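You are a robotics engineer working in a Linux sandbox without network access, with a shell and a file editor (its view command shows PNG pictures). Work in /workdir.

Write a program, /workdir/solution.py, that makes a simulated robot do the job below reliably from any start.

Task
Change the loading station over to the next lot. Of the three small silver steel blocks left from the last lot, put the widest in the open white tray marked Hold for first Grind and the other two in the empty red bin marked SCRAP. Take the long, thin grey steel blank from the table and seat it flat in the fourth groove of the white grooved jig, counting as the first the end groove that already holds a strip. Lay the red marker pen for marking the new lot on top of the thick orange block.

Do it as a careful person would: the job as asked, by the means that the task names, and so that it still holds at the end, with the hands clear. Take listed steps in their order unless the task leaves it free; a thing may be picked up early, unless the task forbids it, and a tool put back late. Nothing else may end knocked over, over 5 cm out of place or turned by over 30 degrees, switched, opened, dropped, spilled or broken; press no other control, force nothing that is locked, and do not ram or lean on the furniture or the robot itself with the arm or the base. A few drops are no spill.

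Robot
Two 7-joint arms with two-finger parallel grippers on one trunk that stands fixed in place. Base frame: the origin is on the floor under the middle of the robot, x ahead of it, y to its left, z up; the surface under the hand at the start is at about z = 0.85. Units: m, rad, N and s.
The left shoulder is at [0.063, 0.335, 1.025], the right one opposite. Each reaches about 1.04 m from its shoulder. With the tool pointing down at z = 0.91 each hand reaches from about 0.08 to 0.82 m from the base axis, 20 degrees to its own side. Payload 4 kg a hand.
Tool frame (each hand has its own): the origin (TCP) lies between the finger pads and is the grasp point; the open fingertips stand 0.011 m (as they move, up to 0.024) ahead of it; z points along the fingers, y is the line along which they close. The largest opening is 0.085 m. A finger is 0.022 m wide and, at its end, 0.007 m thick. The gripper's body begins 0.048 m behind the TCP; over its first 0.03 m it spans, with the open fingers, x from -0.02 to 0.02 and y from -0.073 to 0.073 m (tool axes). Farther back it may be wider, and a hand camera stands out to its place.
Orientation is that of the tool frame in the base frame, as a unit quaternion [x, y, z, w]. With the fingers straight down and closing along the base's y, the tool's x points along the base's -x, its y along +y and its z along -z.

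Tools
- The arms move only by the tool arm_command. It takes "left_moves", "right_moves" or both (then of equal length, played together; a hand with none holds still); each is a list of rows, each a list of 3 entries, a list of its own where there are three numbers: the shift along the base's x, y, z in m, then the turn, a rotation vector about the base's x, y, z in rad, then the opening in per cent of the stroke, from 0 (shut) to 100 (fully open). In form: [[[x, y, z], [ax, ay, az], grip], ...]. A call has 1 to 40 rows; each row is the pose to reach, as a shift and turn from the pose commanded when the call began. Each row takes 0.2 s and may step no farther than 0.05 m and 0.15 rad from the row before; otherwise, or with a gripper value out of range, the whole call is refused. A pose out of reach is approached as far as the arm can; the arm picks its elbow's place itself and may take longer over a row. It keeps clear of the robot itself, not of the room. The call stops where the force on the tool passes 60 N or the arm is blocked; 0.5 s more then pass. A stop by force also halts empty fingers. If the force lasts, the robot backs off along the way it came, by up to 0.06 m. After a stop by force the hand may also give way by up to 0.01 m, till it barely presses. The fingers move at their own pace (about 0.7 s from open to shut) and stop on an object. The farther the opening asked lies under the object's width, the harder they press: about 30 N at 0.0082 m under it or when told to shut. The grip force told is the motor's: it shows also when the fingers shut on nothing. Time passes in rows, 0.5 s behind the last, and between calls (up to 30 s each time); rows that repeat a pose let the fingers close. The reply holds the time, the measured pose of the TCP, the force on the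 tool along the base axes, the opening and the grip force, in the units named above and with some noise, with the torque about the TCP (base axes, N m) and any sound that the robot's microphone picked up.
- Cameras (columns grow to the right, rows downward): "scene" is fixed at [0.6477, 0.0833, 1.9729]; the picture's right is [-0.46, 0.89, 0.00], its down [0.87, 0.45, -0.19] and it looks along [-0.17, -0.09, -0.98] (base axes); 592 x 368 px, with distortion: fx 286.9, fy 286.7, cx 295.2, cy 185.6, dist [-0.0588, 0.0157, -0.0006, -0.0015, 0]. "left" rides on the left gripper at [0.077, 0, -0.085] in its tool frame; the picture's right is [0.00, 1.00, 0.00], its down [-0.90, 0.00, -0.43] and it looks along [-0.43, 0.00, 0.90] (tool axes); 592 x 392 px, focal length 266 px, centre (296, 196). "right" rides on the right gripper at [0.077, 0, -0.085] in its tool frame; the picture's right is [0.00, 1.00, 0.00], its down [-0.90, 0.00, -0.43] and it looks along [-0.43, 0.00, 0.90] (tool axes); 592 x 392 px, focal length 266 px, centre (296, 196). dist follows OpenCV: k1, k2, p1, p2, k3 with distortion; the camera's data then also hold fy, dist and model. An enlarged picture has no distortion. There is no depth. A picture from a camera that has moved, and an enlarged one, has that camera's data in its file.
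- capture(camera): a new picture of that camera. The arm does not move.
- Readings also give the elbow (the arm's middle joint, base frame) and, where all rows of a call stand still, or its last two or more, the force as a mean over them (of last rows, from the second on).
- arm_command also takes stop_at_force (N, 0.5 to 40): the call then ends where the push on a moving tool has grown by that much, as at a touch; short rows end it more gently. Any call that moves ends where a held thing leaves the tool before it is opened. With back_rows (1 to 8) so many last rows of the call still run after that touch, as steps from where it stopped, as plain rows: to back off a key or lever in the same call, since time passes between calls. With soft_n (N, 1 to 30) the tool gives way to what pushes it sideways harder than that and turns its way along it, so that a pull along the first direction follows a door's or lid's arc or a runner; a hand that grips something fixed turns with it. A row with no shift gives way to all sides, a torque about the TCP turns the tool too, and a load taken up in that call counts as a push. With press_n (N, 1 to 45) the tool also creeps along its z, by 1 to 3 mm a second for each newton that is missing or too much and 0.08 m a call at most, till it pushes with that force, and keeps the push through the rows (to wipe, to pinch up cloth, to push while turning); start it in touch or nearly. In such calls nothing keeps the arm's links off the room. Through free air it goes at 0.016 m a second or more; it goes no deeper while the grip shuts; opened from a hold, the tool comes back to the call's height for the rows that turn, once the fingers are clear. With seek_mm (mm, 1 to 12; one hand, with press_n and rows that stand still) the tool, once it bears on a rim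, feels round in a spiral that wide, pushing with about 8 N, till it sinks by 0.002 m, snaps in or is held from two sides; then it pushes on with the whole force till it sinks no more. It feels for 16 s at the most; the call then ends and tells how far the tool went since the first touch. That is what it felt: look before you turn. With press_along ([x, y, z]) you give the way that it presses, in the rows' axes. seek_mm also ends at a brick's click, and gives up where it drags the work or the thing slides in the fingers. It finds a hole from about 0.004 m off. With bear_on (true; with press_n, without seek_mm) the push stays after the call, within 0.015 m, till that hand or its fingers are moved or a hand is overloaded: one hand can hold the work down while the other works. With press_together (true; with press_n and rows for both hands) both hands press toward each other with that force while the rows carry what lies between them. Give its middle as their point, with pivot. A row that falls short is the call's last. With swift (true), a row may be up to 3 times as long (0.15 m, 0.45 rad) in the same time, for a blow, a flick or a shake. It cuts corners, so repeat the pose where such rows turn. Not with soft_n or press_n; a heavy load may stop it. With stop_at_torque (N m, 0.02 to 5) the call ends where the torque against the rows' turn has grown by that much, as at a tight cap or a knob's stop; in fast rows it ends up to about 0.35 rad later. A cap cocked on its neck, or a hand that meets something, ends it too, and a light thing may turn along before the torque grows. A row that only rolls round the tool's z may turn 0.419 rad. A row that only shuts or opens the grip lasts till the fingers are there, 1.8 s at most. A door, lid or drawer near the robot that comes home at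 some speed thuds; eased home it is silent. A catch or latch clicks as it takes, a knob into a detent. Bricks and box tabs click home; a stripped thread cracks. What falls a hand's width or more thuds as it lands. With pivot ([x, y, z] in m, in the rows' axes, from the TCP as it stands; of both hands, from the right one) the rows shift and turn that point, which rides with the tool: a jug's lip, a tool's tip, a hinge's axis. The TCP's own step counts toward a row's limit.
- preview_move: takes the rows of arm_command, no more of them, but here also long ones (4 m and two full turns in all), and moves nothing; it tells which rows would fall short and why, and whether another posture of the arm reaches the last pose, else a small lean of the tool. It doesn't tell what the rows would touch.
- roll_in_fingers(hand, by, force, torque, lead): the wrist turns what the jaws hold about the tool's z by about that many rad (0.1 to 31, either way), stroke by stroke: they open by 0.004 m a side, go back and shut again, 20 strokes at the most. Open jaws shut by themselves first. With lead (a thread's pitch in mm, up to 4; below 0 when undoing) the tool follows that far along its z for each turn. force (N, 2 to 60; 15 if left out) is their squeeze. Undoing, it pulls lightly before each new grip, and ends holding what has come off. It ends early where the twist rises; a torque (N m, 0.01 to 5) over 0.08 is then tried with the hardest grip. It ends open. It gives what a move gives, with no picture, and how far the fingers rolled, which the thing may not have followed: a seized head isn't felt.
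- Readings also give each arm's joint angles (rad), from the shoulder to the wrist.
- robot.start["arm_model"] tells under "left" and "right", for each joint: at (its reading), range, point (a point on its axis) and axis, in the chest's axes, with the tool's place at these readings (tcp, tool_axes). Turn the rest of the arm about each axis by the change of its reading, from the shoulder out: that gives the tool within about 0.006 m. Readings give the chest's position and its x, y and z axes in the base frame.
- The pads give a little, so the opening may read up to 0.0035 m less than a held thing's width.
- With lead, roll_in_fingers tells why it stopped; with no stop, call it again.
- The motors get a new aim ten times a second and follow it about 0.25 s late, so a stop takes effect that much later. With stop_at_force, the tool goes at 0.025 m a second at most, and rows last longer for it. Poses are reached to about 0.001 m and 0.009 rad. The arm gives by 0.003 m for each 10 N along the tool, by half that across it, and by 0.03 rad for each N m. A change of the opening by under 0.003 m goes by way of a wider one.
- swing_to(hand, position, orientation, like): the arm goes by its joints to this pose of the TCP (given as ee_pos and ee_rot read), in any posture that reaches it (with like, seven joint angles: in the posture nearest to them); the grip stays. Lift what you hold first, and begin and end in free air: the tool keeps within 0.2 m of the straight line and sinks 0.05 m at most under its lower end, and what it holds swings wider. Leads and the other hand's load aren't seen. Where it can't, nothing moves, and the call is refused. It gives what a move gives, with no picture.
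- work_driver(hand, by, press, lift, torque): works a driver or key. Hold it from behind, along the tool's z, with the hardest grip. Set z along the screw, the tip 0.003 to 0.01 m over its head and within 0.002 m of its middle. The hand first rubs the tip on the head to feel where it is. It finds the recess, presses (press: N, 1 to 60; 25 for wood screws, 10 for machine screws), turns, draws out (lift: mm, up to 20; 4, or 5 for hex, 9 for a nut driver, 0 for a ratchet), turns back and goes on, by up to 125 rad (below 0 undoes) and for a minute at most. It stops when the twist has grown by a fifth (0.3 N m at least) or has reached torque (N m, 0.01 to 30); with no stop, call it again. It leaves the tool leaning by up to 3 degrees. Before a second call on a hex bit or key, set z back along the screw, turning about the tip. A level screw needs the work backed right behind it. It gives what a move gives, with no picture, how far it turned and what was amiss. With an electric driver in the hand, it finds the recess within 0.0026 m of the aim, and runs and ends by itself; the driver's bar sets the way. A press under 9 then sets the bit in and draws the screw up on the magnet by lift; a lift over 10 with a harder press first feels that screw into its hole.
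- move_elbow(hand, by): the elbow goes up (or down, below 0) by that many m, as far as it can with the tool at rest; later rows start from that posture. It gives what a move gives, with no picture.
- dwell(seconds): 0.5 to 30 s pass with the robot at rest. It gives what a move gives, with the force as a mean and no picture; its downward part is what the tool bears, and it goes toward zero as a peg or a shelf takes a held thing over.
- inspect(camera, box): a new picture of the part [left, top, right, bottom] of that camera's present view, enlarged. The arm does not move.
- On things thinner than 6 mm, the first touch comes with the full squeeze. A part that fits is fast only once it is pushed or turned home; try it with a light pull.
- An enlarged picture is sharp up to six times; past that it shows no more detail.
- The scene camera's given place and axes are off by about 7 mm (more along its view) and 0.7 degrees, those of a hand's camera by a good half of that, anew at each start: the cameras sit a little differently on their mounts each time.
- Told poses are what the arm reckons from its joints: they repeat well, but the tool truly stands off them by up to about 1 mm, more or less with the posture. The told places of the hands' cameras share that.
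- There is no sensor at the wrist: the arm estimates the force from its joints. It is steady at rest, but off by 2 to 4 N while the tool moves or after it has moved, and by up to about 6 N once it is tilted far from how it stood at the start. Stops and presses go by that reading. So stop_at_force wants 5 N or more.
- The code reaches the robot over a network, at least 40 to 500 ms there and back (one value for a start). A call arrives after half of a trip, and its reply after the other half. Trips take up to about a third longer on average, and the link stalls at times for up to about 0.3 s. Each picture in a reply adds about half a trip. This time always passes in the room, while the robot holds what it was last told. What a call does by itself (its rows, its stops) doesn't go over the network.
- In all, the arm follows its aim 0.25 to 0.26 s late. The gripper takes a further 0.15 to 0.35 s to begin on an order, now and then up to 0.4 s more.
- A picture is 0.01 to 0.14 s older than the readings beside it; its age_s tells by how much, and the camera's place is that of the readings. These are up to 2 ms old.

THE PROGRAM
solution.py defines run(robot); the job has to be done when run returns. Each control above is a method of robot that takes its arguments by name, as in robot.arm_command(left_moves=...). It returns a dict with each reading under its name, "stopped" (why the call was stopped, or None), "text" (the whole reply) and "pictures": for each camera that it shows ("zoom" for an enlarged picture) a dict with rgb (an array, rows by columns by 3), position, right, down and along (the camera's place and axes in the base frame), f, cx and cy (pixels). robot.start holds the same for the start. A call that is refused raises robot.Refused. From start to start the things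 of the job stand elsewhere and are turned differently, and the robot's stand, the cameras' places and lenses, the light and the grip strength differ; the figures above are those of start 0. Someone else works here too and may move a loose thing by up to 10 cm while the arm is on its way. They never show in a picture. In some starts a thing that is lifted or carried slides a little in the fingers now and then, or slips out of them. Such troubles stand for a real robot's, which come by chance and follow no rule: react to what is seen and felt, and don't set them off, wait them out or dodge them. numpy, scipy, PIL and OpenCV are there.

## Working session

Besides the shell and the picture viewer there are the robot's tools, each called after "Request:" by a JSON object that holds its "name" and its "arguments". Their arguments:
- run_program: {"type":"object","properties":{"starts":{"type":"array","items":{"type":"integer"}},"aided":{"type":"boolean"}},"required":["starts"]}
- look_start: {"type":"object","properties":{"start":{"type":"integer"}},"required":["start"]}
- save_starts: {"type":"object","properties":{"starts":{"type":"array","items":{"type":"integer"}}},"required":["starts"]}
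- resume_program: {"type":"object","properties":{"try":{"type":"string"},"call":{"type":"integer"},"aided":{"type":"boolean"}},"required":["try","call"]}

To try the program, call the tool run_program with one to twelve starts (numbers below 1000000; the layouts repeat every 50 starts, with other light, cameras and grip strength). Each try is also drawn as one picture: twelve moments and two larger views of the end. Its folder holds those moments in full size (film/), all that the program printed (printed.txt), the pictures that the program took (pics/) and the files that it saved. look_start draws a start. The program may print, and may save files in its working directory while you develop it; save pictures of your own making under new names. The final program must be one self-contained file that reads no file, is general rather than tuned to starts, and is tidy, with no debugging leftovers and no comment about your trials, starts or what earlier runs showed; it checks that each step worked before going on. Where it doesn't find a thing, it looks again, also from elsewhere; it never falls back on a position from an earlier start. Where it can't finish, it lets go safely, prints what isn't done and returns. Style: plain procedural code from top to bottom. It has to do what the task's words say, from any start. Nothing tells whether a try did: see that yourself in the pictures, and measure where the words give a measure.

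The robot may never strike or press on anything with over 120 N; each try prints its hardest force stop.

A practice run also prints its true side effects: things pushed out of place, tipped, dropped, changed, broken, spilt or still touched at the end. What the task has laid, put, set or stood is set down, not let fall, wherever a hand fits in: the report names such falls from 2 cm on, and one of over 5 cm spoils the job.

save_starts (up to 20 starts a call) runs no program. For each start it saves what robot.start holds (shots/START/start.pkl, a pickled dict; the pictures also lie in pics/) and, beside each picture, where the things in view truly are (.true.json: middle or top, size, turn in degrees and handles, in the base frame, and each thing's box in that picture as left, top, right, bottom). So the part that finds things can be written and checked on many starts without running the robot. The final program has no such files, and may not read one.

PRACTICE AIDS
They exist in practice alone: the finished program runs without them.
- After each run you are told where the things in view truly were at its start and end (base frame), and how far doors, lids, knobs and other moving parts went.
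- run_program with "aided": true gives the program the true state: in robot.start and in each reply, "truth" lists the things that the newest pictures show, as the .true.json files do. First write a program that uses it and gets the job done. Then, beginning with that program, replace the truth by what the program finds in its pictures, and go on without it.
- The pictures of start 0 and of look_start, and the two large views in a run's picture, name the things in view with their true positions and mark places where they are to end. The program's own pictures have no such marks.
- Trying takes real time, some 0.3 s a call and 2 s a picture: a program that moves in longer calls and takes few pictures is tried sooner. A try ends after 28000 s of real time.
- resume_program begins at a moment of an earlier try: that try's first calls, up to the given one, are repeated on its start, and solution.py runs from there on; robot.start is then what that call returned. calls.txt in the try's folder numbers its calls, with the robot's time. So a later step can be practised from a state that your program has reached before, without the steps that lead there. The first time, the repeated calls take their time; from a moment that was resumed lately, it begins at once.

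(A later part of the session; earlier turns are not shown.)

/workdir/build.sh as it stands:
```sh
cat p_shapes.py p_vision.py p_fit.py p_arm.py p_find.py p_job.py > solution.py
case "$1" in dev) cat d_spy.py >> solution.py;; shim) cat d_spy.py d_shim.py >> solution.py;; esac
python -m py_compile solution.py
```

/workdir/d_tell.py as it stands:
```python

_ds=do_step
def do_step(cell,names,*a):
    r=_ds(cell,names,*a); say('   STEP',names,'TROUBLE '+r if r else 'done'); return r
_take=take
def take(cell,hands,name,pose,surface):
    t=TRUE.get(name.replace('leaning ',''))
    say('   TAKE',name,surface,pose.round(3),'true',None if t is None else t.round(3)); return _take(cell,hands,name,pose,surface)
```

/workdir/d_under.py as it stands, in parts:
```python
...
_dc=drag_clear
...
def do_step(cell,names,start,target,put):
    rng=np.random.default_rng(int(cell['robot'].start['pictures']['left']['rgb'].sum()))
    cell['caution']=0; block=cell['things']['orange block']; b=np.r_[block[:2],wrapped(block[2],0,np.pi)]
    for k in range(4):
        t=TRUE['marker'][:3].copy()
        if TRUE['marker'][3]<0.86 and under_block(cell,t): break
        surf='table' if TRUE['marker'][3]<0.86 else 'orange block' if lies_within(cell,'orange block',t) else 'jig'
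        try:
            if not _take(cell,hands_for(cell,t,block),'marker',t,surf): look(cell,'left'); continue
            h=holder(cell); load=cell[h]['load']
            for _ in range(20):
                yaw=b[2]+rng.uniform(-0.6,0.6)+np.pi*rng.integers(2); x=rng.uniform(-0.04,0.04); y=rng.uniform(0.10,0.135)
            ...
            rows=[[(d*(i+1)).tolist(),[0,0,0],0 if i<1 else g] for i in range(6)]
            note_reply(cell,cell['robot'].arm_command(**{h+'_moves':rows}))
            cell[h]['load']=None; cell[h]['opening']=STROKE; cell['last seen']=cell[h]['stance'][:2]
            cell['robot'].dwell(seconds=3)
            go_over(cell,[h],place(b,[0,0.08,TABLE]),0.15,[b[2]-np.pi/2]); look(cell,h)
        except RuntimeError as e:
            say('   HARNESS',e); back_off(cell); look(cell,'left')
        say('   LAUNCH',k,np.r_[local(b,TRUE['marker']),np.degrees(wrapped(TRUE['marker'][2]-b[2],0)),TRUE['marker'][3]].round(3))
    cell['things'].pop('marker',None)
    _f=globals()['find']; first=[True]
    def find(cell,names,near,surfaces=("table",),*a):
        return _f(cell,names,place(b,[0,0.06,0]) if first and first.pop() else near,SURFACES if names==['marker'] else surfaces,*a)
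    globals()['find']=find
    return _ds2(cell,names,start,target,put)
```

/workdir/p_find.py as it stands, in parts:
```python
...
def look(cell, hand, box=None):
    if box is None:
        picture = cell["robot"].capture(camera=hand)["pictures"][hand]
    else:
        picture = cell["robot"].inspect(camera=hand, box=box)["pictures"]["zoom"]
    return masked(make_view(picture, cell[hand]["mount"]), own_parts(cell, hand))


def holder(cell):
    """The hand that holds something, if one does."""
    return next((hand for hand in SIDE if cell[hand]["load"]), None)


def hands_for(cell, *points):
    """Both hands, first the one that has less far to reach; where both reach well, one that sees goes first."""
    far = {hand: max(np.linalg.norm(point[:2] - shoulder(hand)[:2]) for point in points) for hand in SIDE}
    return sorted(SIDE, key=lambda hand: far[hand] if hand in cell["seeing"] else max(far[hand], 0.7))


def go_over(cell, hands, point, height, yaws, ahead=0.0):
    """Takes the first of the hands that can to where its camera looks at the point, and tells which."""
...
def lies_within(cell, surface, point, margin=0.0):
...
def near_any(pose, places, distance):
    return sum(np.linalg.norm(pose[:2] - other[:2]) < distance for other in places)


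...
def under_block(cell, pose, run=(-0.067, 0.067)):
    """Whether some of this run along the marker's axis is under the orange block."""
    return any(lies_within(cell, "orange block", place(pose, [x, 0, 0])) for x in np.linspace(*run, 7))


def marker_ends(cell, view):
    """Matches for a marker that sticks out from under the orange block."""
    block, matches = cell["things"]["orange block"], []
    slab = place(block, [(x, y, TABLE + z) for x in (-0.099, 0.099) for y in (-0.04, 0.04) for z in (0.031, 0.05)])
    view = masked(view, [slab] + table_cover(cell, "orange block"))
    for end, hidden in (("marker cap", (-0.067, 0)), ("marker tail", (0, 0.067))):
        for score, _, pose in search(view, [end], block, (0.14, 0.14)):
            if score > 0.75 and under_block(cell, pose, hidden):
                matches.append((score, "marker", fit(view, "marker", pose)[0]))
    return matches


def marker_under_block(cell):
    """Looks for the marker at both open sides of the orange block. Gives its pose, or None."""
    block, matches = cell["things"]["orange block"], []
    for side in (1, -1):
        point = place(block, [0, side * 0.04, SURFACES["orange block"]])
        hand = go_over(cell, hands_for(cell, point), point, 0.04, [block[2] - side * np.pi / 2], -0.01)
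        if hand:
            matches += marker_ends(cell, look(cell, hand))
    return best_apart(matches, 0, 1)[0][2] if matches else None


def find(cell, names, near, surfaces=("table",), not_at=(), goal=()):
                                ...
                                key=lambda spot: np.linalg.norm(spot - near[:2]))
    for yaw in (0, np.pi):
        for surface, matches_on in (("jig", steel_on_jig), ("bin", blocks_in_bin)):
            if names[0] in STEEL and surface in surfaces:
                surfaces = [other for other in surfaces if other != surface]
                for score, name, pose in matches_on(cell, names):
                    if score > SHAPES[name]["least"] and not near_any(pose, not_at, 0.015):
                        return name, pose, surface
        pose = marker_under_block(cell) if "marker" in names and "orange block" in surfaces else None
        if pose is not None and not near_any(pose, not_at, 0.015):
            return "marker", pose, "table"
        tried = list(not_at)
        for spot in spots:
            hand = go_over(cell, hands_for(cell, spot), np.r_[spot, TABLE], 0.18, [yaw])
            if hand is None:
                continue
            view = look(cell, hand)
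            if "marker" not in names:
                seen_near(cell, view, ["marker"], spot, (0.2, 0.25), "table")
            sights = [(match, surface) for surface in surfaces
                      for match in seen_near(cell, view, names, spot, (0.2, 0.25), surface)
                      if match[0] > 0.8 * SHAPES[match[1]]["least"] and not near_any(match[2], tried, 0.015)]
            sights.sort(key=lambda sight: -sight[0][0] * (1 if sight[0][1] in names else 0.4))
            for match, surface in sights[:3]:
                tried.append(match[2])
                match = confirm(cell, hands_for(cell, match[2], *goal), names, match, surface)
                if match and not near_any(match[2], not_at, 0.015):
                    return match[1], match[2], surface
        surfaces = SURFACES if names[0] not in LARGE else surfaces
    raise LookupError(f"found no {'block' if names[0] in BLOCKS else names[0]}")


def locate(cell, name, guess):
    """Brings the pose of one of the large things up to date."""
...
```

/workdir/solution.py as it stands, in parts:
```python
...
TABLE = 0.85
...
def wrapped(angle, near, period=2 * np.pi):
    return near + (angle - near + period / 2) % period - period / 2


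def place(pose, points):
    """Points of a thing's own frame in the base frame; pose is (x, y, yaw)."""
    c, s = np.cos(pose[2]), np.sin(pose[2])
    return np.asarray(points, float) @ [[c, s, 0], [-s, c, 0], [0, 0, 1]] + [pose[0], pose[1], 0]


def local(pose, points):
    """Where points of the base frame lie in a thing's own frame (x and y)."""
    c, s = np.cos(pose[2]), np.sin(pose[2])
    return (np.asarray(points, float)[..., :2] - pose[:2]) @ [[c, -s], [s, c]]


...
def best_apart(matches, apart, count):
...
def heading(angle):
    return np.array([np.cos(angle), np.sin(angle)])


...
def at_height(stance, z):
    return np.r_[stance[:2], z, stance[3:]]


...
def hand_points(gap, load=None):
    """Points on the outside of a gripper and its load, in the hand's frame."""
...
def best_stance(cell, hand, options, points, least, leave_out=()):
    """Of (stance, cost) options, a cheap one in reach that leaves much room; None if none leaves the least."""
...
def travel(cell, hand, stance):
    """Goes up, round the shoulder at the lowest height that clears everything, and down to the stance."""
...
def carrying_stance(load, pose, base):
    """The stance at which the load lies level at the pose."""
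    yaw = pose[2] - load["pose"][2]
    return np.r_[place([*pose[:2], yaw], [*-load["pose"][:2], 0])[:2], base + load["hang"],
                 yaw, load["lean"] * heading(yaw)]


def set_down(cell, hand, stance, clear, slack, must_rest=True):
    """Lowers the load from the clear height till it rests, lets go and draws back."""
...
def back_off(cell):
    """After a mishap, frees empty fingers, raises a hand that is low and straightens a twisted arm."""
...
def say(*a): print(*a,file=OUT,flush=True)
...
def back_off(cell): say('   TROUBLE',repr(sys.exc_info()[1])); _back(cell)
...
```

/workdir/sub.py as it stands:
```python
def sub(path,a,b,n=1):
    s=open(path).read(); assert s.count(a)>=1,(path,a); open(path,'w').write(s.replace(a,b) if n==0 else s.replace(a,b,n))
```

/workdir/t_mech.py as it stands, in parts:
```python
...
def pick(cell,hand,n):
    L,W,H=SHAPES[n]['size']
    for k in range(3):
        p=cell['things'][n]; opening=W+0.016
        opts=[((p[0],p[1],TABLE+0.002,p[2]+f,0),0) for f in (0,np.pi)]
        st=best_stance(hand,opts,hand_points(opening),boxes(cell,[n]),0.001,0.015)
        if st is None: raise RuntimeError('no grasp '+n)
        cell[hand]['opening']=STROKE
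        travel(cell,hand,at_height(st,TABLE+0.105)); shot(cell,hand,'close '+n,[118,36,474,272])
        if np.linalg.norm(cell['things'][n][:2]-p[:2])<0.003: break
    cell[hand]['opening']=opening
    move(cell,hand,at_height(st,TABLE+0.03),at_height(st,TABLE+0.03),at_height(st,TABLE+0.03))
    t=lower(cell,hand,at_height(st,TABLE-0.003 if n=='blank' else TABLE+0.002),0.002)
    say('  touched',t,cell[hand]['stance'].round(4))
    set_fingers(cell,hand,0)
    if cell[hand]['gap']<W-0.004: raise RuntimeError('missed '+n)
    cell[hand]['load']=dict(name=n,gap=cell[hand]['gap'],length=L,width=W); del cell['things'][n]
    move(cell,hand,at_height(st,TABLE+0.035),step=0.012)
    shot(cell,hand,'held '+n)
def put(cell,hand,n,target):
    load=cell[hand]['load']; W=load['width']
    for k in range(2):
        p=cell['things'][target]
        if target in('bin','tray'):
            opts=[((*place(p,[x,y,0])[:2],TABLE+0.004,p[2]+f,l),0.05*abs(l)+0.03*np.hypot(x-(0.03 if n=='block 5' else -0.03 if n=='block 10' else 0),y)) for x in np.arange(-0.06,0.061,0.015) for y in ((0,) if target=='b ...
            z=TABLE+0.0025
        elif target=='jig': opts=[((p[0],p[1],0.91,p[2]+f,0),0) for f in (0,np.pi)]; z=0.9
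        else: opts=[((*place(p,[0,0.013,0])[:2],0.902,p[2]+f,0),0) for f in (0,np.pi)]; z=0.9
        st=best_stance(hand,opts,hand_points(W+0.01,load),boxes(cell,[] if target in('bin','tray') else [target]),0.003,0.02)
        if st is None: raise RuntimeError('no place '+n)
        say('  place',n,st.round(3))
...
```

```bash
cd /workdir; for d in runs/072_*; do echo == $d; grep -h "LAUNCH\|ENDS\|DRAG\|TAKE\|TROUBLE\|STEP\|HARNESS" $d/say.txt | cut -c1-220; done
```

```text
== runs/072_start8001
   LAUNCH 0 [ 9.0000e-03  1.3600e-01 -2.7227e+01  8.4400e-01]
   LAUNCH 1 [-1.7000e-02  1.2800e-01  1.7773e+01  8.4400e-01]
   LAUNCH 2 [ 1.00000e-02  1.42000e-01 -1.53227e+02  8.44000e-01]
   LAUNCH 3 [-1.0000e-02  1.4700e-01  1.5773e+01  8.4400e-01]
   ENDS 
   ENDS 
   TAKE marker table [0.547 0.137 0.276] true [ 0.548  0.136  0.279  0.844  0.872 54.   ]
   STEP ['marker'] done
== runs/072_start8006
   LAUNCH 0 [-0.034  0.119 33.075  0.844]
   LAUNCH 1 [-1.30000e-02  1.34000e-01 -1.58925e+02  8.50000e-01]
   LAUNCH 2 [ 9.00000e-03  1.47000e-01 -1.78925e+02  8.50000e-01]
   LAUNCH 3 [8.0000e-03 1.7700e-01 1.5075e+01 8.4400e-01]
   ENDS 
   ENDS 
   TAKE marker table [0.547 0.238 0.235] true [  0.546   0.238   0.227   0.844   0.872 145.   ]
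   STEP ['marker'] done
== runs/072_start8012
   LAUNCH 0 [-0.037  0.14  -8.858  0.85 ]
   LAUNCH 1 [ 8.00000e-03  1.14000e-01 -1.59858e+02  8.46000e-01]
   HARNESS it slipped out of the fingers
   TROUBLE RuntimeError('it slipped out of the fingers')
   LAUNCH 2 [2.00000e-03 1.79000e-01 1.22142e+02 8.46000e-01]
   LAUNCH 3 [-1.20000e-02  1.04000e-01  1.41142e+02  8.49000e-01]
   ENDS 
   ENDS 0.80 [0.419, 0.136, 1.896] err 16.3,25.2mm -32.4deg
   TAKE marker table [0.419 0.136 1.896] true [4.480e-01 1.450e-01 2.461e+00 8.490e-01 8.680e-01 1.790e+02]
   DRAG left [ 0.412  0.159  0.868  1.568 -0.     0.   ] [0.376 0.264 0.868 1.568 0.    0.   ]
   ENDS 
   ENDS 0.83 [0.466, 0.134, 1.597] err -100.0,39.0mm -47.5deg
   TAKE marker table [0.466 0.134 1.597] true [  0.416   0.229   2.426   0.845   0.874 126.   ]
   DRAG left [ 0.465  0.159  0.868  1.568 -0.     0.   ] [0.462 0.269 0.868 1.568 0.    0.   ]
   ENDS 
   ENDS 0.82 [0.452, 0.136, 1.335] err -88.1,47.0mm -62.5deg
   TAKE marker table [0.452 0.136 1.335] true [  0.416   0.229   2.426   0.845   0.874 126.   ]
   DRAG left [0.458 0.16  0.868 1.568 0.    0.   ] [0.483 0.267 0.868 1.568 0.    0.   ]
   ENDS 
   ENDS 0.81 [0.439, 0.139, 1.058] err -76.3,52.8mm -78.4deg
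   TAKE marker table [0.439 0.139 1.058] true [  0.416   0.229   2.426   0.845   0.874 126.   ]
   TROUBLE RuntimeError('the fingers did not close on it')
   ENDS 
   ENDS 0.84 [0.466, 0.134, 1.594] err -100.1,38.8mm -47.7deg
   TAKE marker table [0.466 0.134 1.594] true [  0.416   0.229   2.426   0.845   0.874 126.   ]
   DRAG left [ 0.465  0.159  0.868  1.569 -0.     0.   ] [0.463 0.269 0.868 1.569 0.    0.   ]
   ENDS 
   ENDS 0.84 [0.452, 0.135, 1.342] err -88.7,46.8mm -62.1deg
   TAKE marker table [0.452 0.135 1.342] true [  0.416   0.229   2.426   0.845   0.874 126.   ]
   DRAG left [0.458 0.16  0.868 1.57  0.    0.   ] [0.483 0.267 0.868 1.57  0.    0.   ]
   ENDS 
   ENDS 0.85 [0.454, 0.136, 1.406] err -89.7,45.2mm -58.4deg
   TAKE marker table [0.454 0.136 1.406] true [  0.416   0.229   2.426   0.845   0.874 126.   ]
   DRAG left [0.458 0.161 0.868 4.715 0.    0.   ] [0.476 0.269 0.868 4.715 0.    0.   ]
   ENDS 
   ENDS 0.83 [0.458, 0.134, 1.379] err -93.7,43.9mm -60.0deg
   TAKE marker table [0.417 0.23  2.426] true [  0.416   0.229   2.426   0.845   0.874 126.   ]
   STEP ['marker'] done
== runs/072_start8023
   LAUNCH 0 [-0.032  0.161 24.688  0.847]
   LAUNCH 1 [-1.40000e-02  1.23000e-01 -1.57312e+02  8.45000e-01]
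   LAUNCH 2 [-2.1000e-02  8.0000e-02  2.7688e+01  8.5000e-01]
   LAUNCH 3 [-1.20000e-02  1.24000e-01 -1.68312e+02  8.45000e-01]
   ENDS 
   ENDS 
   TAKE marker table [0.498 0.065 3.366] true [ 4.950e-01  6.400e-02 -2.932e+00  8.450e-01  8.740e-01  1.260e+02]
   STEP ['marker'] done
== runs/072_start8048
   LAUNCH 0 [-6.00e-03  1.73e-01 -6.11e+00  8.45e-01]
   HARNESS it slipped out of the fingers
   TROUBLE RuntimeError('it slipped out of the fingers')
   LAUNCH 1 [-2.0000e-02  2.2700e-01 -1.5511e+02  8.4600e-01]
   LAUNCH 2 [-2.5000e-02  1.4500e-01  1.7289e+02  8.4900e-01]
   LAUNCH 3 [-4.3000e-02  1.6100e-01  1.5289e+02  8.4900e-01]
   ENDS 
   ENDS 0.87 [0.463, 0.016, 1.318] err -79.9,53.6mm -77.5deg
   TAKE marker table [0.463 0.016 1.318] true [4.16e-01 1.00e-01 2.67e+00 8.49e-01 8.68e-01 1.79e+02]
   DRAG right [ 0.469  0.04   0.868 -4.71   0.     0.   ] [ 0.497  0.147  0.868 -4.71   0.     0.   ]
   ENDS 
   ENDS 0.86 [0.464, 0.016, 1.331] err -80.7,53.2mm -76.7deg
   TAKE marker table [0.464 0.016 1.331] true [4.16e-01 1.00e-01 2.67e+00 8.49e-01 8.68e-01 1.79e+02]
   DRAG right [ 0.47   0.04   0.868 -4.71   0.     0.   ] [ 0.496  0.147  0.868 -4.71   0.     0.   ]
   ENDS 
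   ENDS 0.86 [0.46, 0.018, 1.367] err -76.3,53.5mm -74.7deg
   TAKE marker table [0.46  0.018 1.367] true [4.16e-01 1.00e-01 2.67e+00 8.49e-01 8.68e-01 1.79e+02]
   DRAG right [ 0.465  0.042  0.868 -4.71   0.     0.   ] [ 0.487  0.15   0.868 -4.71   0.     0.   ]
   ENDS 
   ENDS 0.87 [0.456, 0.019, 1.308] err -72.9,54.3mm -78.0deg
   TAKE marker table [0.416 0.102 2.682] true [4.16e-01 1.00e-01 2.67e+00 8.49e-01 8.68e-01 1.79e+02]
   STEP ['marker'] done
```

```bash
cd /workdir && python - <<'EOF'
from sub import sub
sub('p_find.py','''        pose = marker_under_block(cell) if "marker" in names and "orange block" in surfaces else None
        if pose is not None and not near_any(pose, not_at, 0.015):
            return "marker", pose, "table"
''','')
sub('p_find.py','''                    return match[1], match[2], surface
        surfaces =''','''                    return match[1], match[2], surface
            if spot is spots[0] and "marker" in names and "orange block" in surfaces:
                for _, name, pose in marker_under_block(cell):
                    if not near_any(pose, not_at, 0.015):
                        return name, pose, "table"
        surfaces =''')
sub('p_find.py','''    """Looks for the marker at both open sides of the orange block. Gives its pose, or None."""''','''    """The best match for the marker, if any, from both open sides of the orange block."""''')
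sub('p_find.py','return best_apart(matches, 0, 1)[0][2] if matches else None','return best_apart(matches, 0, 1)')
sub('p_find.py','''("marker cap", (-0.067, 0)), ("marker tail", (0, 0.067))''','''("marker cap", (-0.045, 0)), ("marker tail", (0, 0.045))''')
s=open('d_under.py').read()
a=s.index("    for k in range(4):"); b=s.index("    cell['things'].pop('marker',None)")
s=s[:a]+'''    for k in range(3):
        t=TRUE['marker'][:3].copy()
        if under_block(cell,t,(-0.03,0.03)): break
        try:
            if not _take(cell,hands_for(cell,t,block),'marker',t,'table'): look(cell,'left'); continue
            h=holder(cell); load=cell[h]['load']; end=1 if rng.random()<0.4 else -1
            for _ in range(200):
                th=np.radians(rng.uniform(25,50) if rng.random()<0.75 else rng.uniform(50,75)); sx=rng.choice([-1,1])
                cross=np.array([sx*(0.067-0.011/np.sin(th)-rng.uniform(0,0.01)),0.0395]); u=np.array([sx*np.cos(th),np.sin(th)])
                out=rng.uniform(0.02,0.035)/np.sin(th)
                if (0.135-out)*np.sin(th)>0.07: continue
                back=0.135-out+0.03/np.sin(th)*0.6
                final=cross+(out-0.0675)*u; first=final+back*u
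                yaw=b[2]+np.arctan2(u[1],u[0])+(0 if end==1 else np.pi)
                p0=np.r_[place(b,[*first,0])[:2],yaw]
                if not lies_within(cell,'table',place(p0,[end*0.07,0,0])): continue
                s0=best_stance(cell,h,[(carrying_stance(load,p0,TABLE),0)],hand_points(0.03,load),0.002)
                a0=np.r_[place(p0,[end*0.058,0,0])[:2],TABLE+0.018,b[2]+np.pi,0,0]; sh=np.r_[-back*end*heading(yaw),0,0,0,0]
                a0=best_stance(cell,h,[(a0+[0,0,0,q,0,0],0) for q in (0,np.pi)],hand_points(0),0.002)
                if s0 is not None and a0 is not None: break
            say('   HARNESS plan',end,np.degrees(th).round(),out.round(3),back.round(3))
            travel(cell,h,at_height(s0,s0[2]+0.03)); set_down(cell,h,s0,s0[2]+0.03,0.015)
            _dc(cell,h,a0,a0+sh)
            go_over(cell,[h],place(b,[0,0.04,TABLE+0.05]),0.04,[b[2]-np.pi/2],-0.01); look(cell,h)
        except RuntimeError as e:
            say('   HARNESS',e); back_off(cell); go_over(cell,['left'],place(b,[0,0.1,TABLE]),0.2,[b[2]-np.pi/2]); look(cell,'left')
        say('   LAUNCH',k,np.r_[local(b,TRUE['marker']),np.degrees(wrapped(TRUE['marker'][2]-b[2],0)),TRUE['marker'][3]].round(3).tolist())
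'''+s[b:]
open('d_under.py','w').write(s)
EOF
./build.sh dev && cat d_tell.py d_under.py >> solution.py && python -m py_compile solution.py
```

```text
(no output)
```

Request:
{"name": "run_program", "arguments": {"starts": [8048,8001,8006,8012,8023], "aided": true}}

```text
start 8048: the program ran to its end; ended at 272 s after 104 calls; force stops 0; side effects: none; picture: runs/073_start8048/film.png
truly, at the start (base frame, m): gauge block middle [0.244, -0.194, 0.854], turned 1.0 degrees; scrap bin middle [0.61, -0.311, 0.907], turned 0.0 degrees; gauge block middle [0.251, -0.362, 0.854], turned -121.0 degrees; gauge block middle [0.486, 0.129, 0.854], turned -11.0 degrees; parts tray middle [0.734, 0.21, 0.876], turned 84.0 degrees; steel blank middle [0.218, -0.078, 0.851], turned 97.0 degrees; fourth jig groove top [0.436, -0.236, 0.9], turned -90.0 degrees; marker pen middle [0.305, 0.089, 0.859], turned -172.0 degrees; stop block middle [0.459, -0.059, 0.875], turned -90.0 degrees; loading jig middle [0.436, -0.256, 0.878], turned -90.0 degrees; ground strip middle [0.436, -0.13, 0.902], turned 0.0 degrees; plastic guide middle [0.37, -0.543, 0.86], turned -91.0 degrees; plastic spacer middle [0.357, -0.561, 0.86], turned -91.0 degrees; plastic spacer middle [0.368, -0.569, 0.862], turned -95.0 degrees; plastic spacer middle [0.36, -0.569, 0.86], turned -91.0 degrees; line two start button middle [0.773, -0.282, 0.982], slid to -0.0 (shut 0.0, open 0.004)
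truly, at the end (base frame, m): gauge block middle [0.244, -0.194, 0.854], turned 1.0 degrees; scrap bin middle [0.61, -0.311, 0.907], turned 0.0 degrees; gauge block middle [0.251, -0.362, 0.854], turned -121.0 degrees; gauge block middle [0.486, 0.129, 0.854], turned -11.0 degrees; parts tray middle [0.734, 0.21, 0.876], turned 84.0 degrees; steel blank middle [0.218, -0.078, 0.851], turned 97.0 degrees; fourth jig groove top [0.436, -0.236, 0.9], turned -90.0 degrees; marker pen middle [0.46, -0.049, 0.909], turned -179.0 degrees; stop block middle [0.459, -0.059, 0.875], turned -90.0 degrees; plastic guide middle [0.37, -0.645, 0.86], turned -92.0 degrees; plastic spacer middle [0.366, -0.592, 0.86], turned -91.0 degrees; plastic spacer middle [0.356, -0.584, 0.862], turned -95.0 degrees; plastic spacer middle [0.357, -0.584, 0.86], turned -91.0 degrees; plastic spacer middle [0.365, -0.577, 0.86], turned -91.0 degrees; acrylic frame middle [0.368, -0.712, 0.854], turned -92.0 degrees; plastic spacer middle [0.368, -0.569, 0.862], turned -95.0 degrees
truly, parts that move: line two start button slides from 0 (shut) to 4 (open) mm: -0 at the start, -0 to -0 on the way, -0 at the end; line one start button slides from 0 (shut) to 4 (open) mm: -0 at the start, -0 to -0 on the way, -0 at the end; line two direction switch turns from -45 (shut) to 45 (open) degrees: 0 at the start, 0 to 0 on the way, 0 at the end

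start 8001: the program ran to its end; ended at 300 s after 103 calls; force stops 0; side effects: none; picture: runs/073_start8001/film.png
truly, at the start (base frame, m): gauge block middle [0.36, -0.125, 0.854], turned 114.0 degrees; scrap bin middle [0.71, -0.261, 0.907], turned 0.0 degrees; gauge block middle [0.358, -0.223, 0.854], turned 162.0 degrees; gauge block middle [0.631, 0.137, 0.854], turned -138.0 degrees; parts tray middle [0.824, 0.232, 0.876], turned -90.0 degrees; steel blank middle [0.316, -0.072, 0.851], turned -91.0 degrees; fourth jig groove top [0.536, -0.186, 0.9], turned -90.0 degrees; marker pen middle [0.536, 0.163, 0.859], turned -32.0 degrees; stop block middle [0.559, -0.009, 0.875], turned -90.0 degrees; loading jig middle [0.536, -0.205, 0.878], turned -90.0 degrees; ground strip middle [0.536, -0.079, 0.902], turned 0.0 degrees; plastic guide middle [0.47, -0.493, 0.86], turned -91.0 degrees; plastic spacer middle [0.458, -0.511, 0.86], turned -91.0 degrees; plastic spacer middle [0.468, -0.519, 0.862], turned -94.0 degrees; plastic spacer middle [0.46, -0.519, 0.86], turned -91.0 degrees; plastic spacer middle [0.465, -0.527, 0.86], turned -91.0 degrees
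truly, at the end (base frame, m): gauge block middle [0.36, -0.125, 0.854], turned 114.0 degrees; scrap bin middle [0.71, -0.261, 0.907], turned 0.0 degrees; gauge block middle [0.358, -0.223, 0.854], turned 162.0 degrees; gauge block middle [0.631, 0.137, 0.854], turned -138.0 degrees; parts tray middle [0.824, 0.232, 0.876], turned -90.0 degrees; steel blank middle [0.316, -0.072, 0.851], turned -91.0 degrees; fourth jig groove top [0.536, -0.186, 0.9], turned -90.0 degrees; marker pen middle [0.558, -0.002, 0.909], turned 1.0 degrees; stop block middle [0.559, -0.009, 0.875], turned -90.0 degrees; acrylic frame middle [0.468, -0.662, 0.854], turned -92.0 degrees; plastic guide middle [0.47, -0.595, 0.86], turned -92.0 degrees; plastic spacer middle [0.456, -0.534, 0.862], turned -94.0 degrees; plastic spacer middle [0.466, -0.542, 0.86], turned -91.0 degrees; plastic spacer middle [0.457, -0.534, 0.86], turned -91.0 degrees; microfibre cloth middle [0.491, 0.569, 0.853], its own corners [[0.317, 0.73, 0.853], [0.332, 0.406, 0.854], [0.655, 0.415, 0.853], [0.64, 0.738, 0.855]], 100% lying open; plastic spacer middle [0.465, -0.527, 0.86], turned -91.0 degrees
truly, parts that move: line two start button slides from 0 (shut) to 4 (open) mm: -0 at the start, -0 to -0 on the way, -0 at the end; line two direction switch turns from -45 (shut) to 45 (open) degrees: 0 at the start, 0 to 0 on the way, 0 at the end

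start 8006: the program ran to its end; ended at 288 s after 98 calls; force stops 0; side effects: none; picture: runs/073_start8006/film.png
truly, at the start (base frame, m): gauge block middle [0.33, -0.212, 0.854], turned 65.0 degrees; scrap bin middle [0.66, -0.261, 0.907], turned 0.0 degrees; gauge block middle [0.331, -0.285, 0.854], turned 23.0 degrees; gauge block middle [0.58, 0.137, 0.854], turned -150.0 degrees; parts tray middle [0.77, 0.249, 0.876], turned 103.0 degrees; steel blank middle [0.263, 0.001, 0.851], turned -83.0 degrees; fourth jig groove top [0.486, -0.186, 0.9], turned -90.0 degrees; marker pen middle [0.438, 0.163, 0.859], turned -153.0 degrees; stop block middle [0.531, 0.062, 0.875], turned -92.0 degrees; ground strip middle [0.486, -0.08, 0.902], turned 0.0 degrees; loading jig middle [0.486, -0.206, 0.878], turned -90.0 degrees
truly, at the end (base frame, m): gauge block middle [0.33, -0.212, 0.854], turned 65.0 degrees; scrap bin middle [0.66, -0.261, 0.907], turned 0.0 degrees; gauge block middle [0.331, -0.285, 0.854], turned 23.0 degrees; gauge block middle [0.58, 0.137, 0.854], turned -150.0 degrees; parts tray middle [0.77, 0.249, 0.876], turned 103.0 degrees; steel blank middle [0.263, 0.001, 0.851], turned -83.0 degrees; fourth jig groove top [0.486, -0.186, 0.9], turned -90.0 degrees; marker pen middle [0.533, 0.07, 0.909], turned -2.0 degrees; stop block middle [0.531, 0.062, 0.875], turned -92.0 degrees; acrylic frame middle [0.418, -0.662, 0.854], turned -92.0 degrees; plastic guide middle [0.42, -0.595, 0.86], turned -92.0 degrees; microfibre cloth middle [0.441, 0.569, 0.853], its own corners [[0.267, 0.73, 0.853], [0.282, 0.406, 0.854], [0.605, 0.415, 0.853], [0.59, 0.738, 0.855]], 100% lying open; plastic spacer middle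 [0.416, -0.542, 0.86], turned -91.0 degrees; plastic spacer middle [0.406, -0.534, 0.862], turned -95.0 degrees; plastic spacer middle [0.407, -0.534, 0.86], turned -91.0 degrees; plastic spacer middle [0.415, -0.527, 0.86], turned -91.0 degrees
truly, parts that move: line two start button slides from 0 (shut) to 4 (open) mm: -0 at the start, -0 to -0 on the way, -0 at the end; line two direction switch turns from -45 (shut) to 45 (open) degrees: 0 at the start, 0 to 0 on the way, 0 at the end; line one start button slides from 0 (shut) to 4 (open) mm: -0 at the start, -0 to -0 on the way, -0 at the end

start 8012: the program ran to its end; ended at 207 s after 82 calls; force stops 0; side effects: none; picture: runs/073_start8012/film.png
truly, at the start (base frame, m): gauge block middle [0.307, -0.009, 0.854], turned -4.0 degrees; scrap bin middle [0.61, -0.211, 0.907], turned 0.0 degrees; gauge block middle [0.278, -0.217, 0.854], turned -24.0 degrees; gauge block middle [0.518, 0.162, 0.854], turned -77.0 degrees; parts tray middle [0.724, 0.282, 0.876], turned -90.0 degrees; steel blank middle [0.228, 0.116, 0.851], turned 93.0 degrees; fourth jig groove top [0.436, -0.136, 0.9], turned -90.0 degrees; marker pen middle [0.319, 0.21, 0.859], turned 12.0 degrees; stop block middle [0.459, 0.041, 0.875], turned -90.0 degrees; loading jig middle [0.436, -0.156, 0.878], turned -90.0 degrees; ground strip middle [0.436, -0.03, 0.902], turned 0.0 degrees; line two start button middle [0.773, -0.182, 0.982], slid to -0.0 (shut 0.0, open 0.004); plastic guide middle [0.37, -0.443, 0.86], turned -91.0 degrees; plastic spacer middle [0.357, -0.461, 0.86], turned -91.0 degrees; plastic spacer middle [0.368, -0.469, 0.862], turned -95.0 degrees; plastic spacer middle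 [0.36, -0.469, 0.86], turned -91.0 degrees
truly, at the end (base frame, m): scrap bin middle [0.61, -0.211, 0.907], turned 0.0 degrees; gauge block middle [0.278, -0.217, 0.854], turned -24.0 degrees; gauge block middle [0.518, 0.162, 0.854], turned -77.0 degrees; parts tray middle [0.724, 0.282, 0.876], turned -90.0 degrees; steel blank middle [0.228, 0.116, 0.851], turned 93.0 degrees; fourth jig groove top [0.436, -0.136, 0.9], turned -90.0 degrees; marker pen middle [0.458, 0.047, 0.909], turned 1.0 degrees; stop block middle [0.457, 0.041, 0.875], turned -90.0 degrees; microfibre cloth middle [0.391, 0.619, 0.853], its own corners [[0.217, 0.78, 0.853], [0.232, 0.456, 0.854], [0.555, 0.465, 0.853], [0.54, 0.788, 0.855]], 100% lying open; acrylic frame middle [0.368, -0.612, 0.854], turned -92.0 degrees; plastic guide middle [0.37, -0.545, 0.86], turned -92.0 degrees; plastic spacer middle [0.366, -0.492, 0.86], turned -91.0 degrees; plastic spacer middle [0.356, -0.484, 0.862], turned -95.0 degrees; plastic spacer middle [0.357, -0.484, 0.86], turned -91.0 degrees; plastic spacer middle [0.365, -0.477, 0.86], turned -91.0 degrees; plastic spacer middle [0.368, -0.469, 0.862], turned -95.0 degrees
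truly, parts that move: line two start button slides from 0 (shut) to 4 (open) mm: -0 at the start, -0 to -0 on the way, -0 at the end; line two direction switch turns from -45 (shut) to 45 (open) degrees: 0 at the start, 0 to 0 on the way, 0 at the end

start 8023: the program ran to its end; ended at 357 s after 109 calls; force stops 0; side effects: none; picture: runs/073_start8023/film.png
truly, at the start (base frame, m): gauge block middle [0.287, -0.204, 0.854], turned -30.0 degrees; scrap bin middle [0.66, -0.311, 0.907], turned 0.0 degrees; gauge block middle [0.317, -0.364, 0.854], turned 128.0 degrees; gauge block middle [0.596, 0.108, 0.854], turned -42.0 degrees; parts tray middle [0.74, 0.183, 0.876], turned -96.0 degrees; steel blank middle [0.431, 0.025, 0.851], turned 179.0 degrees; fourth jig groove top [0.486, -0.236, 0.9], turned -90.0 degrees; marker pen middle [0.333, 0.099, 0.859], turned -179.0 degrees; stop block middle [0.509, -0.059, 0.875], turned -90.0 degrees; ground strip middle [0.486, -0.13, 0.902], turned 0.0 degrees; loading jig middle [0.486, -0.256, 0.878], turned -90.0 degrees
truly, at the end (base frame, m): gauge block middle [0.287, -0.204, 0.854], turned -30.0 degrees; scrap bin middle [0.66, -0.311, 0.907], turned 0.0 degrees; gauge block middle [0.317, -0.364, 0.854], turned 128.0 degrees; gauge block middle [0.596, 0.108, 0.854], turned -42.0 degrees; parts tray middle [0.74, 0.183, 0.876], turned -96.0 degrees; steel blank middle [0.4, 0.042, 0.851], turned -173.0 degrees; fourth jig groove top [0.486, -0.236, 0.9], turned -90.0 degrees; marker pen middle [0.509, -0.053, 0.909], turned 0.0 degrees; stop block middle [0.51, -0.06, 0.875], turned -90.0 degrees; plastic guide middle [0.42, -0.645, 0.86], turned -92.0 degrees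; plastic spacer middle [0.406, -0.584, 0.862], turned -95.0 degrees; plastic spacer middle [0.416, -0.592, 0.86], turned -91.0 degrees; plastic spacer middle [0.407, -0.584, 0.86], turned -91.0 degrees; plastic spacer middle [0.415, -0.577, 0.86], turned -91.0 degrees; acrylic frame middle [0.418, -0.712, 0.854], turned -92.0 degrees; plastic spacer middle [0.418, -0.569, 0.862], turned -95.0 degrees
truly, parts that move: line two start button slides from 0 (shut) to 4 (open) mm: -0 at the start, -0 to -0 on the way, -0 at the end; line two direction switch turns from -45 (shut) to 45 (open) degrees: 0 at the start, 0 to 0 on the way, 0 at the end; line one start button slides from 0 (shut) to 4 (open) mm: -0 at the start, -0 to -0 on the way, -0 at the end
```

```bash
cd /workdir; for d in runs/073_*; do echo == $d; grep -h "LAUNCH\|ENDS\|DRAG\|TAKE\|TROUBLE\|STEP\|HARNESS" $d/say.txt | cut -c1-220; done
```

```text
== runs/073_start8001
   HARNESS plan 1 34.0 0.048 0.119
   LAUNCH 0 [-0.026, 0.028, -33.218, 0.85]
   ENDS 0.95 [0.531, 0.02, 5.711] err -1.9,1.7mm 0.2deg
   ENDS 
   TAKE marker table [0.531 0.02  5.711] true [ 0.532  0.018 -0.576  0.85   0.868  0.   ]
   DRAG right [ 0.489  0.048  0.868 -3.138 -0.     0.   ] [ 0.397  0.107  0.868 -3.138  0.     0.   ]
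   TAKE marker table [0.442 0.077 5.688] true [ 0.441  0.077 -0.593  0.85   0.868  0.   ]
   TROUBLE RESULT still_there False
   STEP ['marker'] done
== runs/073_start8006
   HARNESS plan -1 38.0 0.048 0.116
   LAUNCH 0 [-0.032, 0.029, -38.895, 0.85]
   ENDS 0.92 [0.502, 0.094, 5.584] err -0.6,1.7mm 0.9deg
   ENDS 
   TAKE marker table [0.502 0.094 5.584] true [ 0.501  0.092 -0.716  0.85   0.868  0.   ]
   DRAG left [ 0.457  0.131  0.868  1.534 -0.     0.   ] [0.373 0.202 0.868 1.534 0.    0.   ]
   TAKE marker table [0.418 0.161 5.517] true [ 0.419  0.161 -0.716  0.85   0.868  0.   ]
   STEP ['marker'] done
== runs/073_start8012
   HARNESS plan 1 28.0 0.059 0.114
   LAUNCH 0 [-0.034, 0.034, -28.032, 0.85]
   TAKE marker table [0.431 0.084 5.972] true [ 0.425  0.074 -0.489  0.85   0.868  0.   ]
   DRAG left [ 0.393  0.096  0.868  3.142 -0.     0.   ] [0.288 0.13  0.868 3.142 0.    0.   ]
   TAKE marker table [0.328 0.114 5.93 ] true [ 0.326  0.113 -0.349  0.85   0.868  0.   ]
   STEP ['marker'] done
== runs/073_start8023
   HARNESS plan -1 33.0 0.057 0.111
   LAUNCH 0 [-0.042, 0.043, -31.05, 0.851]
   ENDS 0.91 [0.463, -0.015, 5.741] err -3.9,-0.3mm -0.0deg
   ENDS 
   TAKE marker table [ 0.463 -0.015  5.741] true [ 0.466 -0.017 -0.541  0.851  0.87   0.   ]
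   DRAG right [ 4.410e-01 -2.000e-03  8.680e-01 -3.141e+00 -0.000e+00  0.000e+00] [ 0.347  0.054  0.868 -3.141  0.     0.   ]
   TAKE marker table [0.371 0.039 5.771] true [ 0.372  0.038 -0.506  0.851  0.87   0.   ]
   TROUBLE RuntimeError('it is not between the fingers')
   TAKE marker table [0.4   0.026 5.763] true [ 0.4    0.026 -0.506  0.849  0.871  2.   ]
   STEP ['marker'] done
== runs/073_start8048
   HARNESS plan 1 40.0 0.044 0.119
   LAUNCH 0 [-0.024, 0.026, 139.946, 0.85]
   ENDS 0.92 [0.436, -0.036, 2.487] err -1.6,1.5mm 2.5deg
   ENDS 
   TAKE marker table [ 0.436 -0.036  2.487] true [ 0.436 -0.034  2.443  0.85   0.868  0.   ]
   DRAG right [ 3.900e-01 -1.000e-03  8.680e-01 -3.141e+00 -0.000e+00  0.000e+00] [ 0.303  0.066  0.868 -3.141  0.     0.   ]
   TAKE marker table [0.348 0.031 2.446] true [0.349 0.032 2.443 0.85  0.868 0.   ]
   STEP ['marker'] done
```

```bash
cd /workdir && ./build.sh && awk 'length>120' solution.py; python -m pyflakes solution.py 2>/dev/null; diff old/v14/solution_plain.py solution.py; mkdir -p old/v15 && cp p_*.py old/v15/ && cp solution.py old/v15/solution_plain.py; ./build.sh dev && cat d_tell.py >> solution.py
```

```text
104a105,111
> # Of a marker that has rolled between the orange block's feet, only one end shows.
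> SHAPES["marker cap"] = {**SHAPES["marker"], "parts": [
>     ("red", 0.044, 0, 0.012, 0.006), ("red", 0.059, 0, 0.01, 0.006), ("end", 0.0675, 0, 0, 0.008),
>     ("plain", 0.078, 0, 0.004, 0.004), ("side", 0.048, 0.009, 0.028, 0), ("side", 0.048, -0.009, 0.028, 0)]}
> SHAPES["marker tail"] = {**SHAPES["marker"], "parts": [
>     ("red", -0.064, 0, 0.002, 0.008), ("plain", -0.046, 0, 0.016, 0.006), ("end", -0.0675, 0, 0, 0.008),
>     ("plain", -0.078, 0, 0.004, 0.004), ("side", -0.048, 0.009, 0.028, 0), ("side", -0.048, -0.009, 0.028, 0)]}
768c775
< def table_cover(cell):
---
> def table_cover(cell, but=None):
772c779
<                     for name, pose in cell["things"].items() if name in LARGE]
---
>                     for name, pose in cell["things"].items() if name in LARGE and name != but]
948a956,983
> def under_block(cell, pose, run=(-0.067, 0.067)):
>     """Whether some of this run along the marker's axis is under the orange block."""
>     return any(lies_within(cell, "orange block", place(pose, [x, 0, 0])) for x in np.linspace(*run, 7))
> 
> 
> def marker_ends(cell, view):
>     """Matches for a marker that sticks out from under the orange block."""
>     block, matches = cell["things"]["orange block"], []
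>     slab = place(block, [(x, y, TABLE + z) for x in (-0.099, 0.099) for y in (-0.04, 0.04) for z in (0.031, 0.05)])
>     view = masked(view, [slab] + table_cover(cell, "orange block"))
>     for end, hidden in (("marker cap", (-0.045, 0)), ("marker tail", (0, 0.045))):
>         for score, _, pose in search(view, [end], block, (0.14, 0.14)):
>             if score > 0.75 and under_block(cell, pose, hidden):
>                 matches.append((score, "marker", fit(view, "marker", pose)[0]))
>     return matches
> 
> 
> def marker_under_block(cell):
>     """The best match for the marker, if any, from both open sides of the orange block."""
>     block, matches = cell["things"]["orange block"], []
>     for side in (1, -1):
>         point = place(block, [0, side * 0.04, SURFACES["orange block"]])
>         hand = go_over(cell, hands_for(cell, point), point, 0.04, [block[2] - side * np.pi / 2], -0.01)
>         if hand:
>             matches += marker_ends(cell, look(cell, hand))
>     return best_apart(matches, 0, 1)
> 
> 
976a1012,1015
>             if spot is spots[0] and "marker" in names and "orange block" in surfaces:
>                 for _, name, pose in marker_under_block(cell):
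>                     if not near_any(pose, not_at, 0.015):
>                         return name, pose, "table"
1191,1194c1230,1250
< def first_plan(plan, cell, hands, *thing):
<     """The first of the hands for which there is a plan, and that plan."""
<     plans = ((hand, plan(cell, hand, *thing)) for hand in hands)
<     return next((option for option in plans if option[1]), None)
---
> def plan_pull(cell, hand, name, pose, surface):
>     """The same for a marker under the orange block: it is drawn lengthwise by its free end, past the block's feet."""
>     block, points = cell["things"]["orange block"], hand_points(0)
>     axis = np.linspace([-0.067, 0, 0], [0.067, 0, 0], 15)
>     feet = [box_of(block, x, 0, 0.015, 0.0395, 0.05) for x in (-0.084, 0.084)]
>     lying = np.r_[pose[:2], TABLE + SHAPES[name]["size"][2], pose[2], 0, 0]
>     for distance, end in product((0.11, 0.09, 0.07), (1, -1)):
>         shift = np.r_[end * distance * heading(pose[2]), 0, 0, 0, 0]
>         room = clearance(path_through([lying, lying + shift], 0.01), axis, feet + boxes(cell, [name, "orange block"]))
>         if room.min() > 0.002 and all(lies_within(cell, surface, point) for point in place(pose + shift[:3], axis)):
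>             stances = [touching(ahead_of(lying, end * along)[:3], block[2] + turn, -tilt * unit(shift[:2]))
>                        for along, turn, tilt in product((0.025, 0.04, 0.05, 0.058), np.arange(8) * np.pi / 4,
>                                                         (0, 0.15, -0.15, 0.3))]
>             options = [(stance, 0.05 * np.linalg.norm(stance[4:]) + 0.3 * np.linalg.norm(stance[:2] - pose[:2]))
>                        for stance in stances if within_reach(hand, stance + shift) is not None
>                        and clearance(path_through([stance, stance + shift], 0.02), points,
>                                      boxes(cell, [name])).min() > 0.002]
>             stance = best_stance(cell, hand, options, points, 0.002, [name])
>             if stance is not None:
>                 return stance, stance + shift
>     return None
1219,1228c1275,1286
<     leaning = name == "leaning blank"
<     grasp = first_plan(plan_lift if leaning else plan_grasp, cell, hands, name, pose, surface)
<     if grasp:
<         pick_up(cell, grasp[0], *grasp[1], pose, surface)
<     else:
<         drag = None if leaning else first_plan(plan_drag, cell, hands, name, pose, surface)
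<         if drag is None:
<             raise RuntimeError("neither hand can get at it")
<         drag_clear(cell, drag[0], *drag[1])
<     return bool(grasp)
---
>     plans = [plan_lift] if name == "leaning blank" else [plan_grasp, plan_drag]
>     if name == "marker" and surface == "table" and under_block(cell, pose):
>         plans.insert(0, plan_pull)
>     for plan, hand in product(plans, hands):
>         way = plan(cell, hand, name, pose, surface)
>         if way and plan in (plan_grasp, plan_lift):
>             pick_up(cell, hand, *way, pose, surface)
>             return True
>         if way:
>             drag_clear(cell, hand, *way)
>             return False
>     raise RuntimeError("neither hand can get at it")
```

Request:
{"name": "run_program", "arguments": {"starts": [7048,43], "aided": true}}

```text
start 7048: the program ran to its end; ended at 332 s after 143 calls; force stops 0; side effects: none; picture: runs/074_start7048/film.png
truly, at the start (base frame, m): gauge block middle [0.244, -0.194, 0.854], turned 1.0 degrees; scrap bin middle [0.61, -0.311, 0.907], turned 0.0 degrees; gauge block middle [0.251, -0.362, 0.854], turned -121.0 degrees; gauge block middle [0.486, 0.129, 0.854], turned -11.0 degrees; parts tray middle [0.734, 0.21, 0.876], turned 84.0 degrees; steel blank middle [0.218, -0.078, 0.851], turned 97.0 degrees; fourth jig groove top [0.436, -0.236, 0.9], turned -90.0 degrees; marker pen middle [0.305, 0.089, 0.859], turned -172.0 degrees; stop block middle [0.459, -0.059, 0.875], turned -90.0 degrees; ground strip middle [0.436, -0.13, 0.902], turned 0.0 degrees; loading jig middle [0.436, -0.256, 0.878], turned -90.0 degrees
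truly, at the end (base frame, m): scrap bin middle [0.61, -0.311, 0.907], turned 0.0 degrees; gauge block middle [0.609, -0.311, 0.858], turned 180.0 degrees; gauge block middle [0.695, 0.214, 0.858], turned -6.0 degrees; parts tray middle [0.734, 0.21, 0.876], turned 84.0 degrees; steel blank middle [0.437, -0.236, 0.902], turned 180.0 degrees; fourth jig groove top [0.436, -0.236, 0.9], turned -90.0 degrees; marker pen middle [0.459, -0.048, 0.909], turned 180.0 degrees; stop block middle [0.459, -0.059, 0.875], turned -90.0 degrees; plastic guide middle [0.37, -0.645, 0.86], turned -92.0 degrees; plastic spacer middle [0.366, -0.592, 0.86], turned -91.0 degrees; plastic spacer middle [0.356, -0.584, 0.862], turned -95.0 degrees; plastic spacer middle [0.357, -0.584, 0.86], turned -91.0 degrees; plastic spacer middle [0.365, -0.577, 0.86], turned -91.0 degrees; acrylic frame middle [0.368, -0.712, 0.854], turned -92.0 degrees; plastic spacer middle [0.368, -0.569, 0.862], turned -95.0 degrees; plastic spacer middle [0.36, -0.569, 0.86], turned -91.0 degrees
truly, parts that move: line two start button slides from 0 (shut) to 4 (open) mm: -0 at the start, -0 to -0 on the way, -0 at the end; line two direction switch turns from -45 (shut) to 45 (open) degrees: 0 at the start, 0 to 0 on the way, 0 at the end

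start 43: the program ran to its end; ended at 335 s after 145 calls; force stops 0; side effects: none; picture: runs/074_start43/film.png
truly, at the start (base frame, m): gauge block middle [0.342, -0.224, 0.854], turned 179.0 degrees; scrap bin middle [0.66, -0.311, 0.907], turned 0.0 degrees; gauge block middle [0.298, -0.439, 0.854], turned 178.0 degrees; gauge block middle [0.55, 0.1, 0.854], turned 0.0 degrees; parts tray middle [0.733, 0.189, 0.876], turned 167.0 degrees; steel blank middle [0.336, -0.08, 0.851], turned -81.0 degrees; fourth jig groove top [0.486, -0.236, 0.9], turned -90.0 degrees; marker pen middle [0.352, 0.062, 0.859], turned -150.0 degrees; stop block middle [0.509, -0.059, 0.875], turned -90.0 degrees; loading jig middle [0.486, -0.255, 0.878], turned -90.0 degrees; ground strip middle [0.486, -0.129, 0.902], turned 0.0 degrees; plastic guide middle [0.42, -0.543, 0.86], turned -91.0 degrees; plastic spacer middle [0.408, -0.561, 0.86], turned -91.0 degrees; plastic spacer middle [0.418, -0.569, 0.862], turned -94.0 degrees; plastic spacer middle [0.41, -0.569, 0.86], turned -91.0 degrees; plastic spacer middle [0.415, -0.577, 0.86], turned -91.0 degrees
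truly, at the end (base frame, m): gauge block middle [0.661, -0.351, 0.858], turned -1.0 degrees; scrap bin middle [0.66, -0.311, 0.907], turned 0.0 degrees; gauge block middle [0.661, -0.291, 0.858], turned 180.0 degrees; gauge block middle [0.675, 0.151, 0.858], turned 166.0 degrees; parts tray middle [0.734, 0.137, 0.876], turned 167.0 degrees; steel blank middle [0.487, -0.235, 0.902], turned -1.0 degrees; fourth jig groove top [0.486, -0.236, 0.9], turned -90.0 degrees; marker pen middle [0.508, -0.048, 0.909], turned -180.0 degrees; stop block middle [0.509, -0.059, 0.875], turned -90.0 degrees; plastic guide middle [0.42, -0.645, 0.86], turned -92.0 degrees; plastic spacer middle [0.406, -0.584, 0.862], turned -94.0 degrees; plastic spacer middle [0.416, -0.592, 0.86], turned -91.0 degrees; plastic spacer middle [0.407, -0.584, 0.86], turned -91.0 degrees; plastic spacer middle [0.415, -0.577, 0.86], turned -91.0 degrees; acrylic frame middle [0.418, -0.712, 0.854], turned -92.0 degrees; plastic spacer middle [0.418, -0.569, 0.862], turned -94.0 degrees
truly, parts that move: line two start button slides from 0 (shut) to 4 (open) mm: -0 at the start, -0 to -0 on the way, -0 at the end; line two direction switch turns from -45 (shut) to 45 (open) degrees: 0 at the start, 0 to 0 on the way, 0 at the end
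```

```bash
cd /workdir; for d in runs/074_*; do echo == $d; grep -h "TAKE\|TROUBLE\|STEP\|MOVED" $d/say.txt | cut -c1-180; done; ./build.sh; cmp solution.py old/v15/solution_plain.py
```

```text
== runs/074_start43
   TAKE block 20 table [ 0.549  0.099 -0.014] true [0.55  0.1   0.    0.85  0.859 0.   ]
   MOVED tray [0.733 0.189 2.915] [0.734 0.137 2.915]
   TROUBLE RESULT still_there False
   TROUBLE RESULT still_there False
   STEP ['block 20'] done
   TAKE block 5 table [ 0.342 -0.223 -0.029] true [ 0.342 -0.224  3.124  0.85   0.859  0.   ]
   STEP ['block 10', 'block 5'] done
   TAKE block 10 table [ 0.299 -0.439 -0.029] true [ 0.298 -0.439  3.107  0.85   0.859  0.   ]
   STEP ['block 10', 'block 5'] done
   TAKE blank table [ 0.336 -0.078  1.722] true [ 0.336 -0.08  -1.414  0.85   0.852  0.   ]
   STEP ['blank', 'leaning blank'] done
   TAKE marker table [0.352 0.062 3.656] true [ 0.352  0.062 -2.618  0.85   0.868  0.   ]
   STEP ['marker'] done
== runs/074_start7048
   TAKE block 20 table [0.485 0.129 2.946] true [ 0.486  0.129 -0.192  0.85   0.859  0.   ]
   TROUBLE RESULT still_there False
   TROUBLE RESULT still_there False
   STEP ['block 20'] done
   TAKE block 5 table [ 0.245 -0.193  0.014] true [ 0.244 -0.194  0.017  0.85   0.859  0.   ]
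   STEP ['block 10', 'block 5'] done
   TAKE block 10 table [ 0.252 -0.361  1.033] true [ 0.251 -0.362 -2.112  0.85   0.859  0.   ]
   STEP ['block 10', 'block 5'] done
   TAKE blank table [ 0.219 -0.078  1.699] true [ 0.218 -0.078  1.693  0.85   0.852  0.   ]
   STEP ['blank', 'leaning blank'] done
   TAKE marker table [0.305 0.088 3.278] true [ 0.305  0.089 -3.002  0.85   0.868  0.   ]
   STEP ['marker'] done
```

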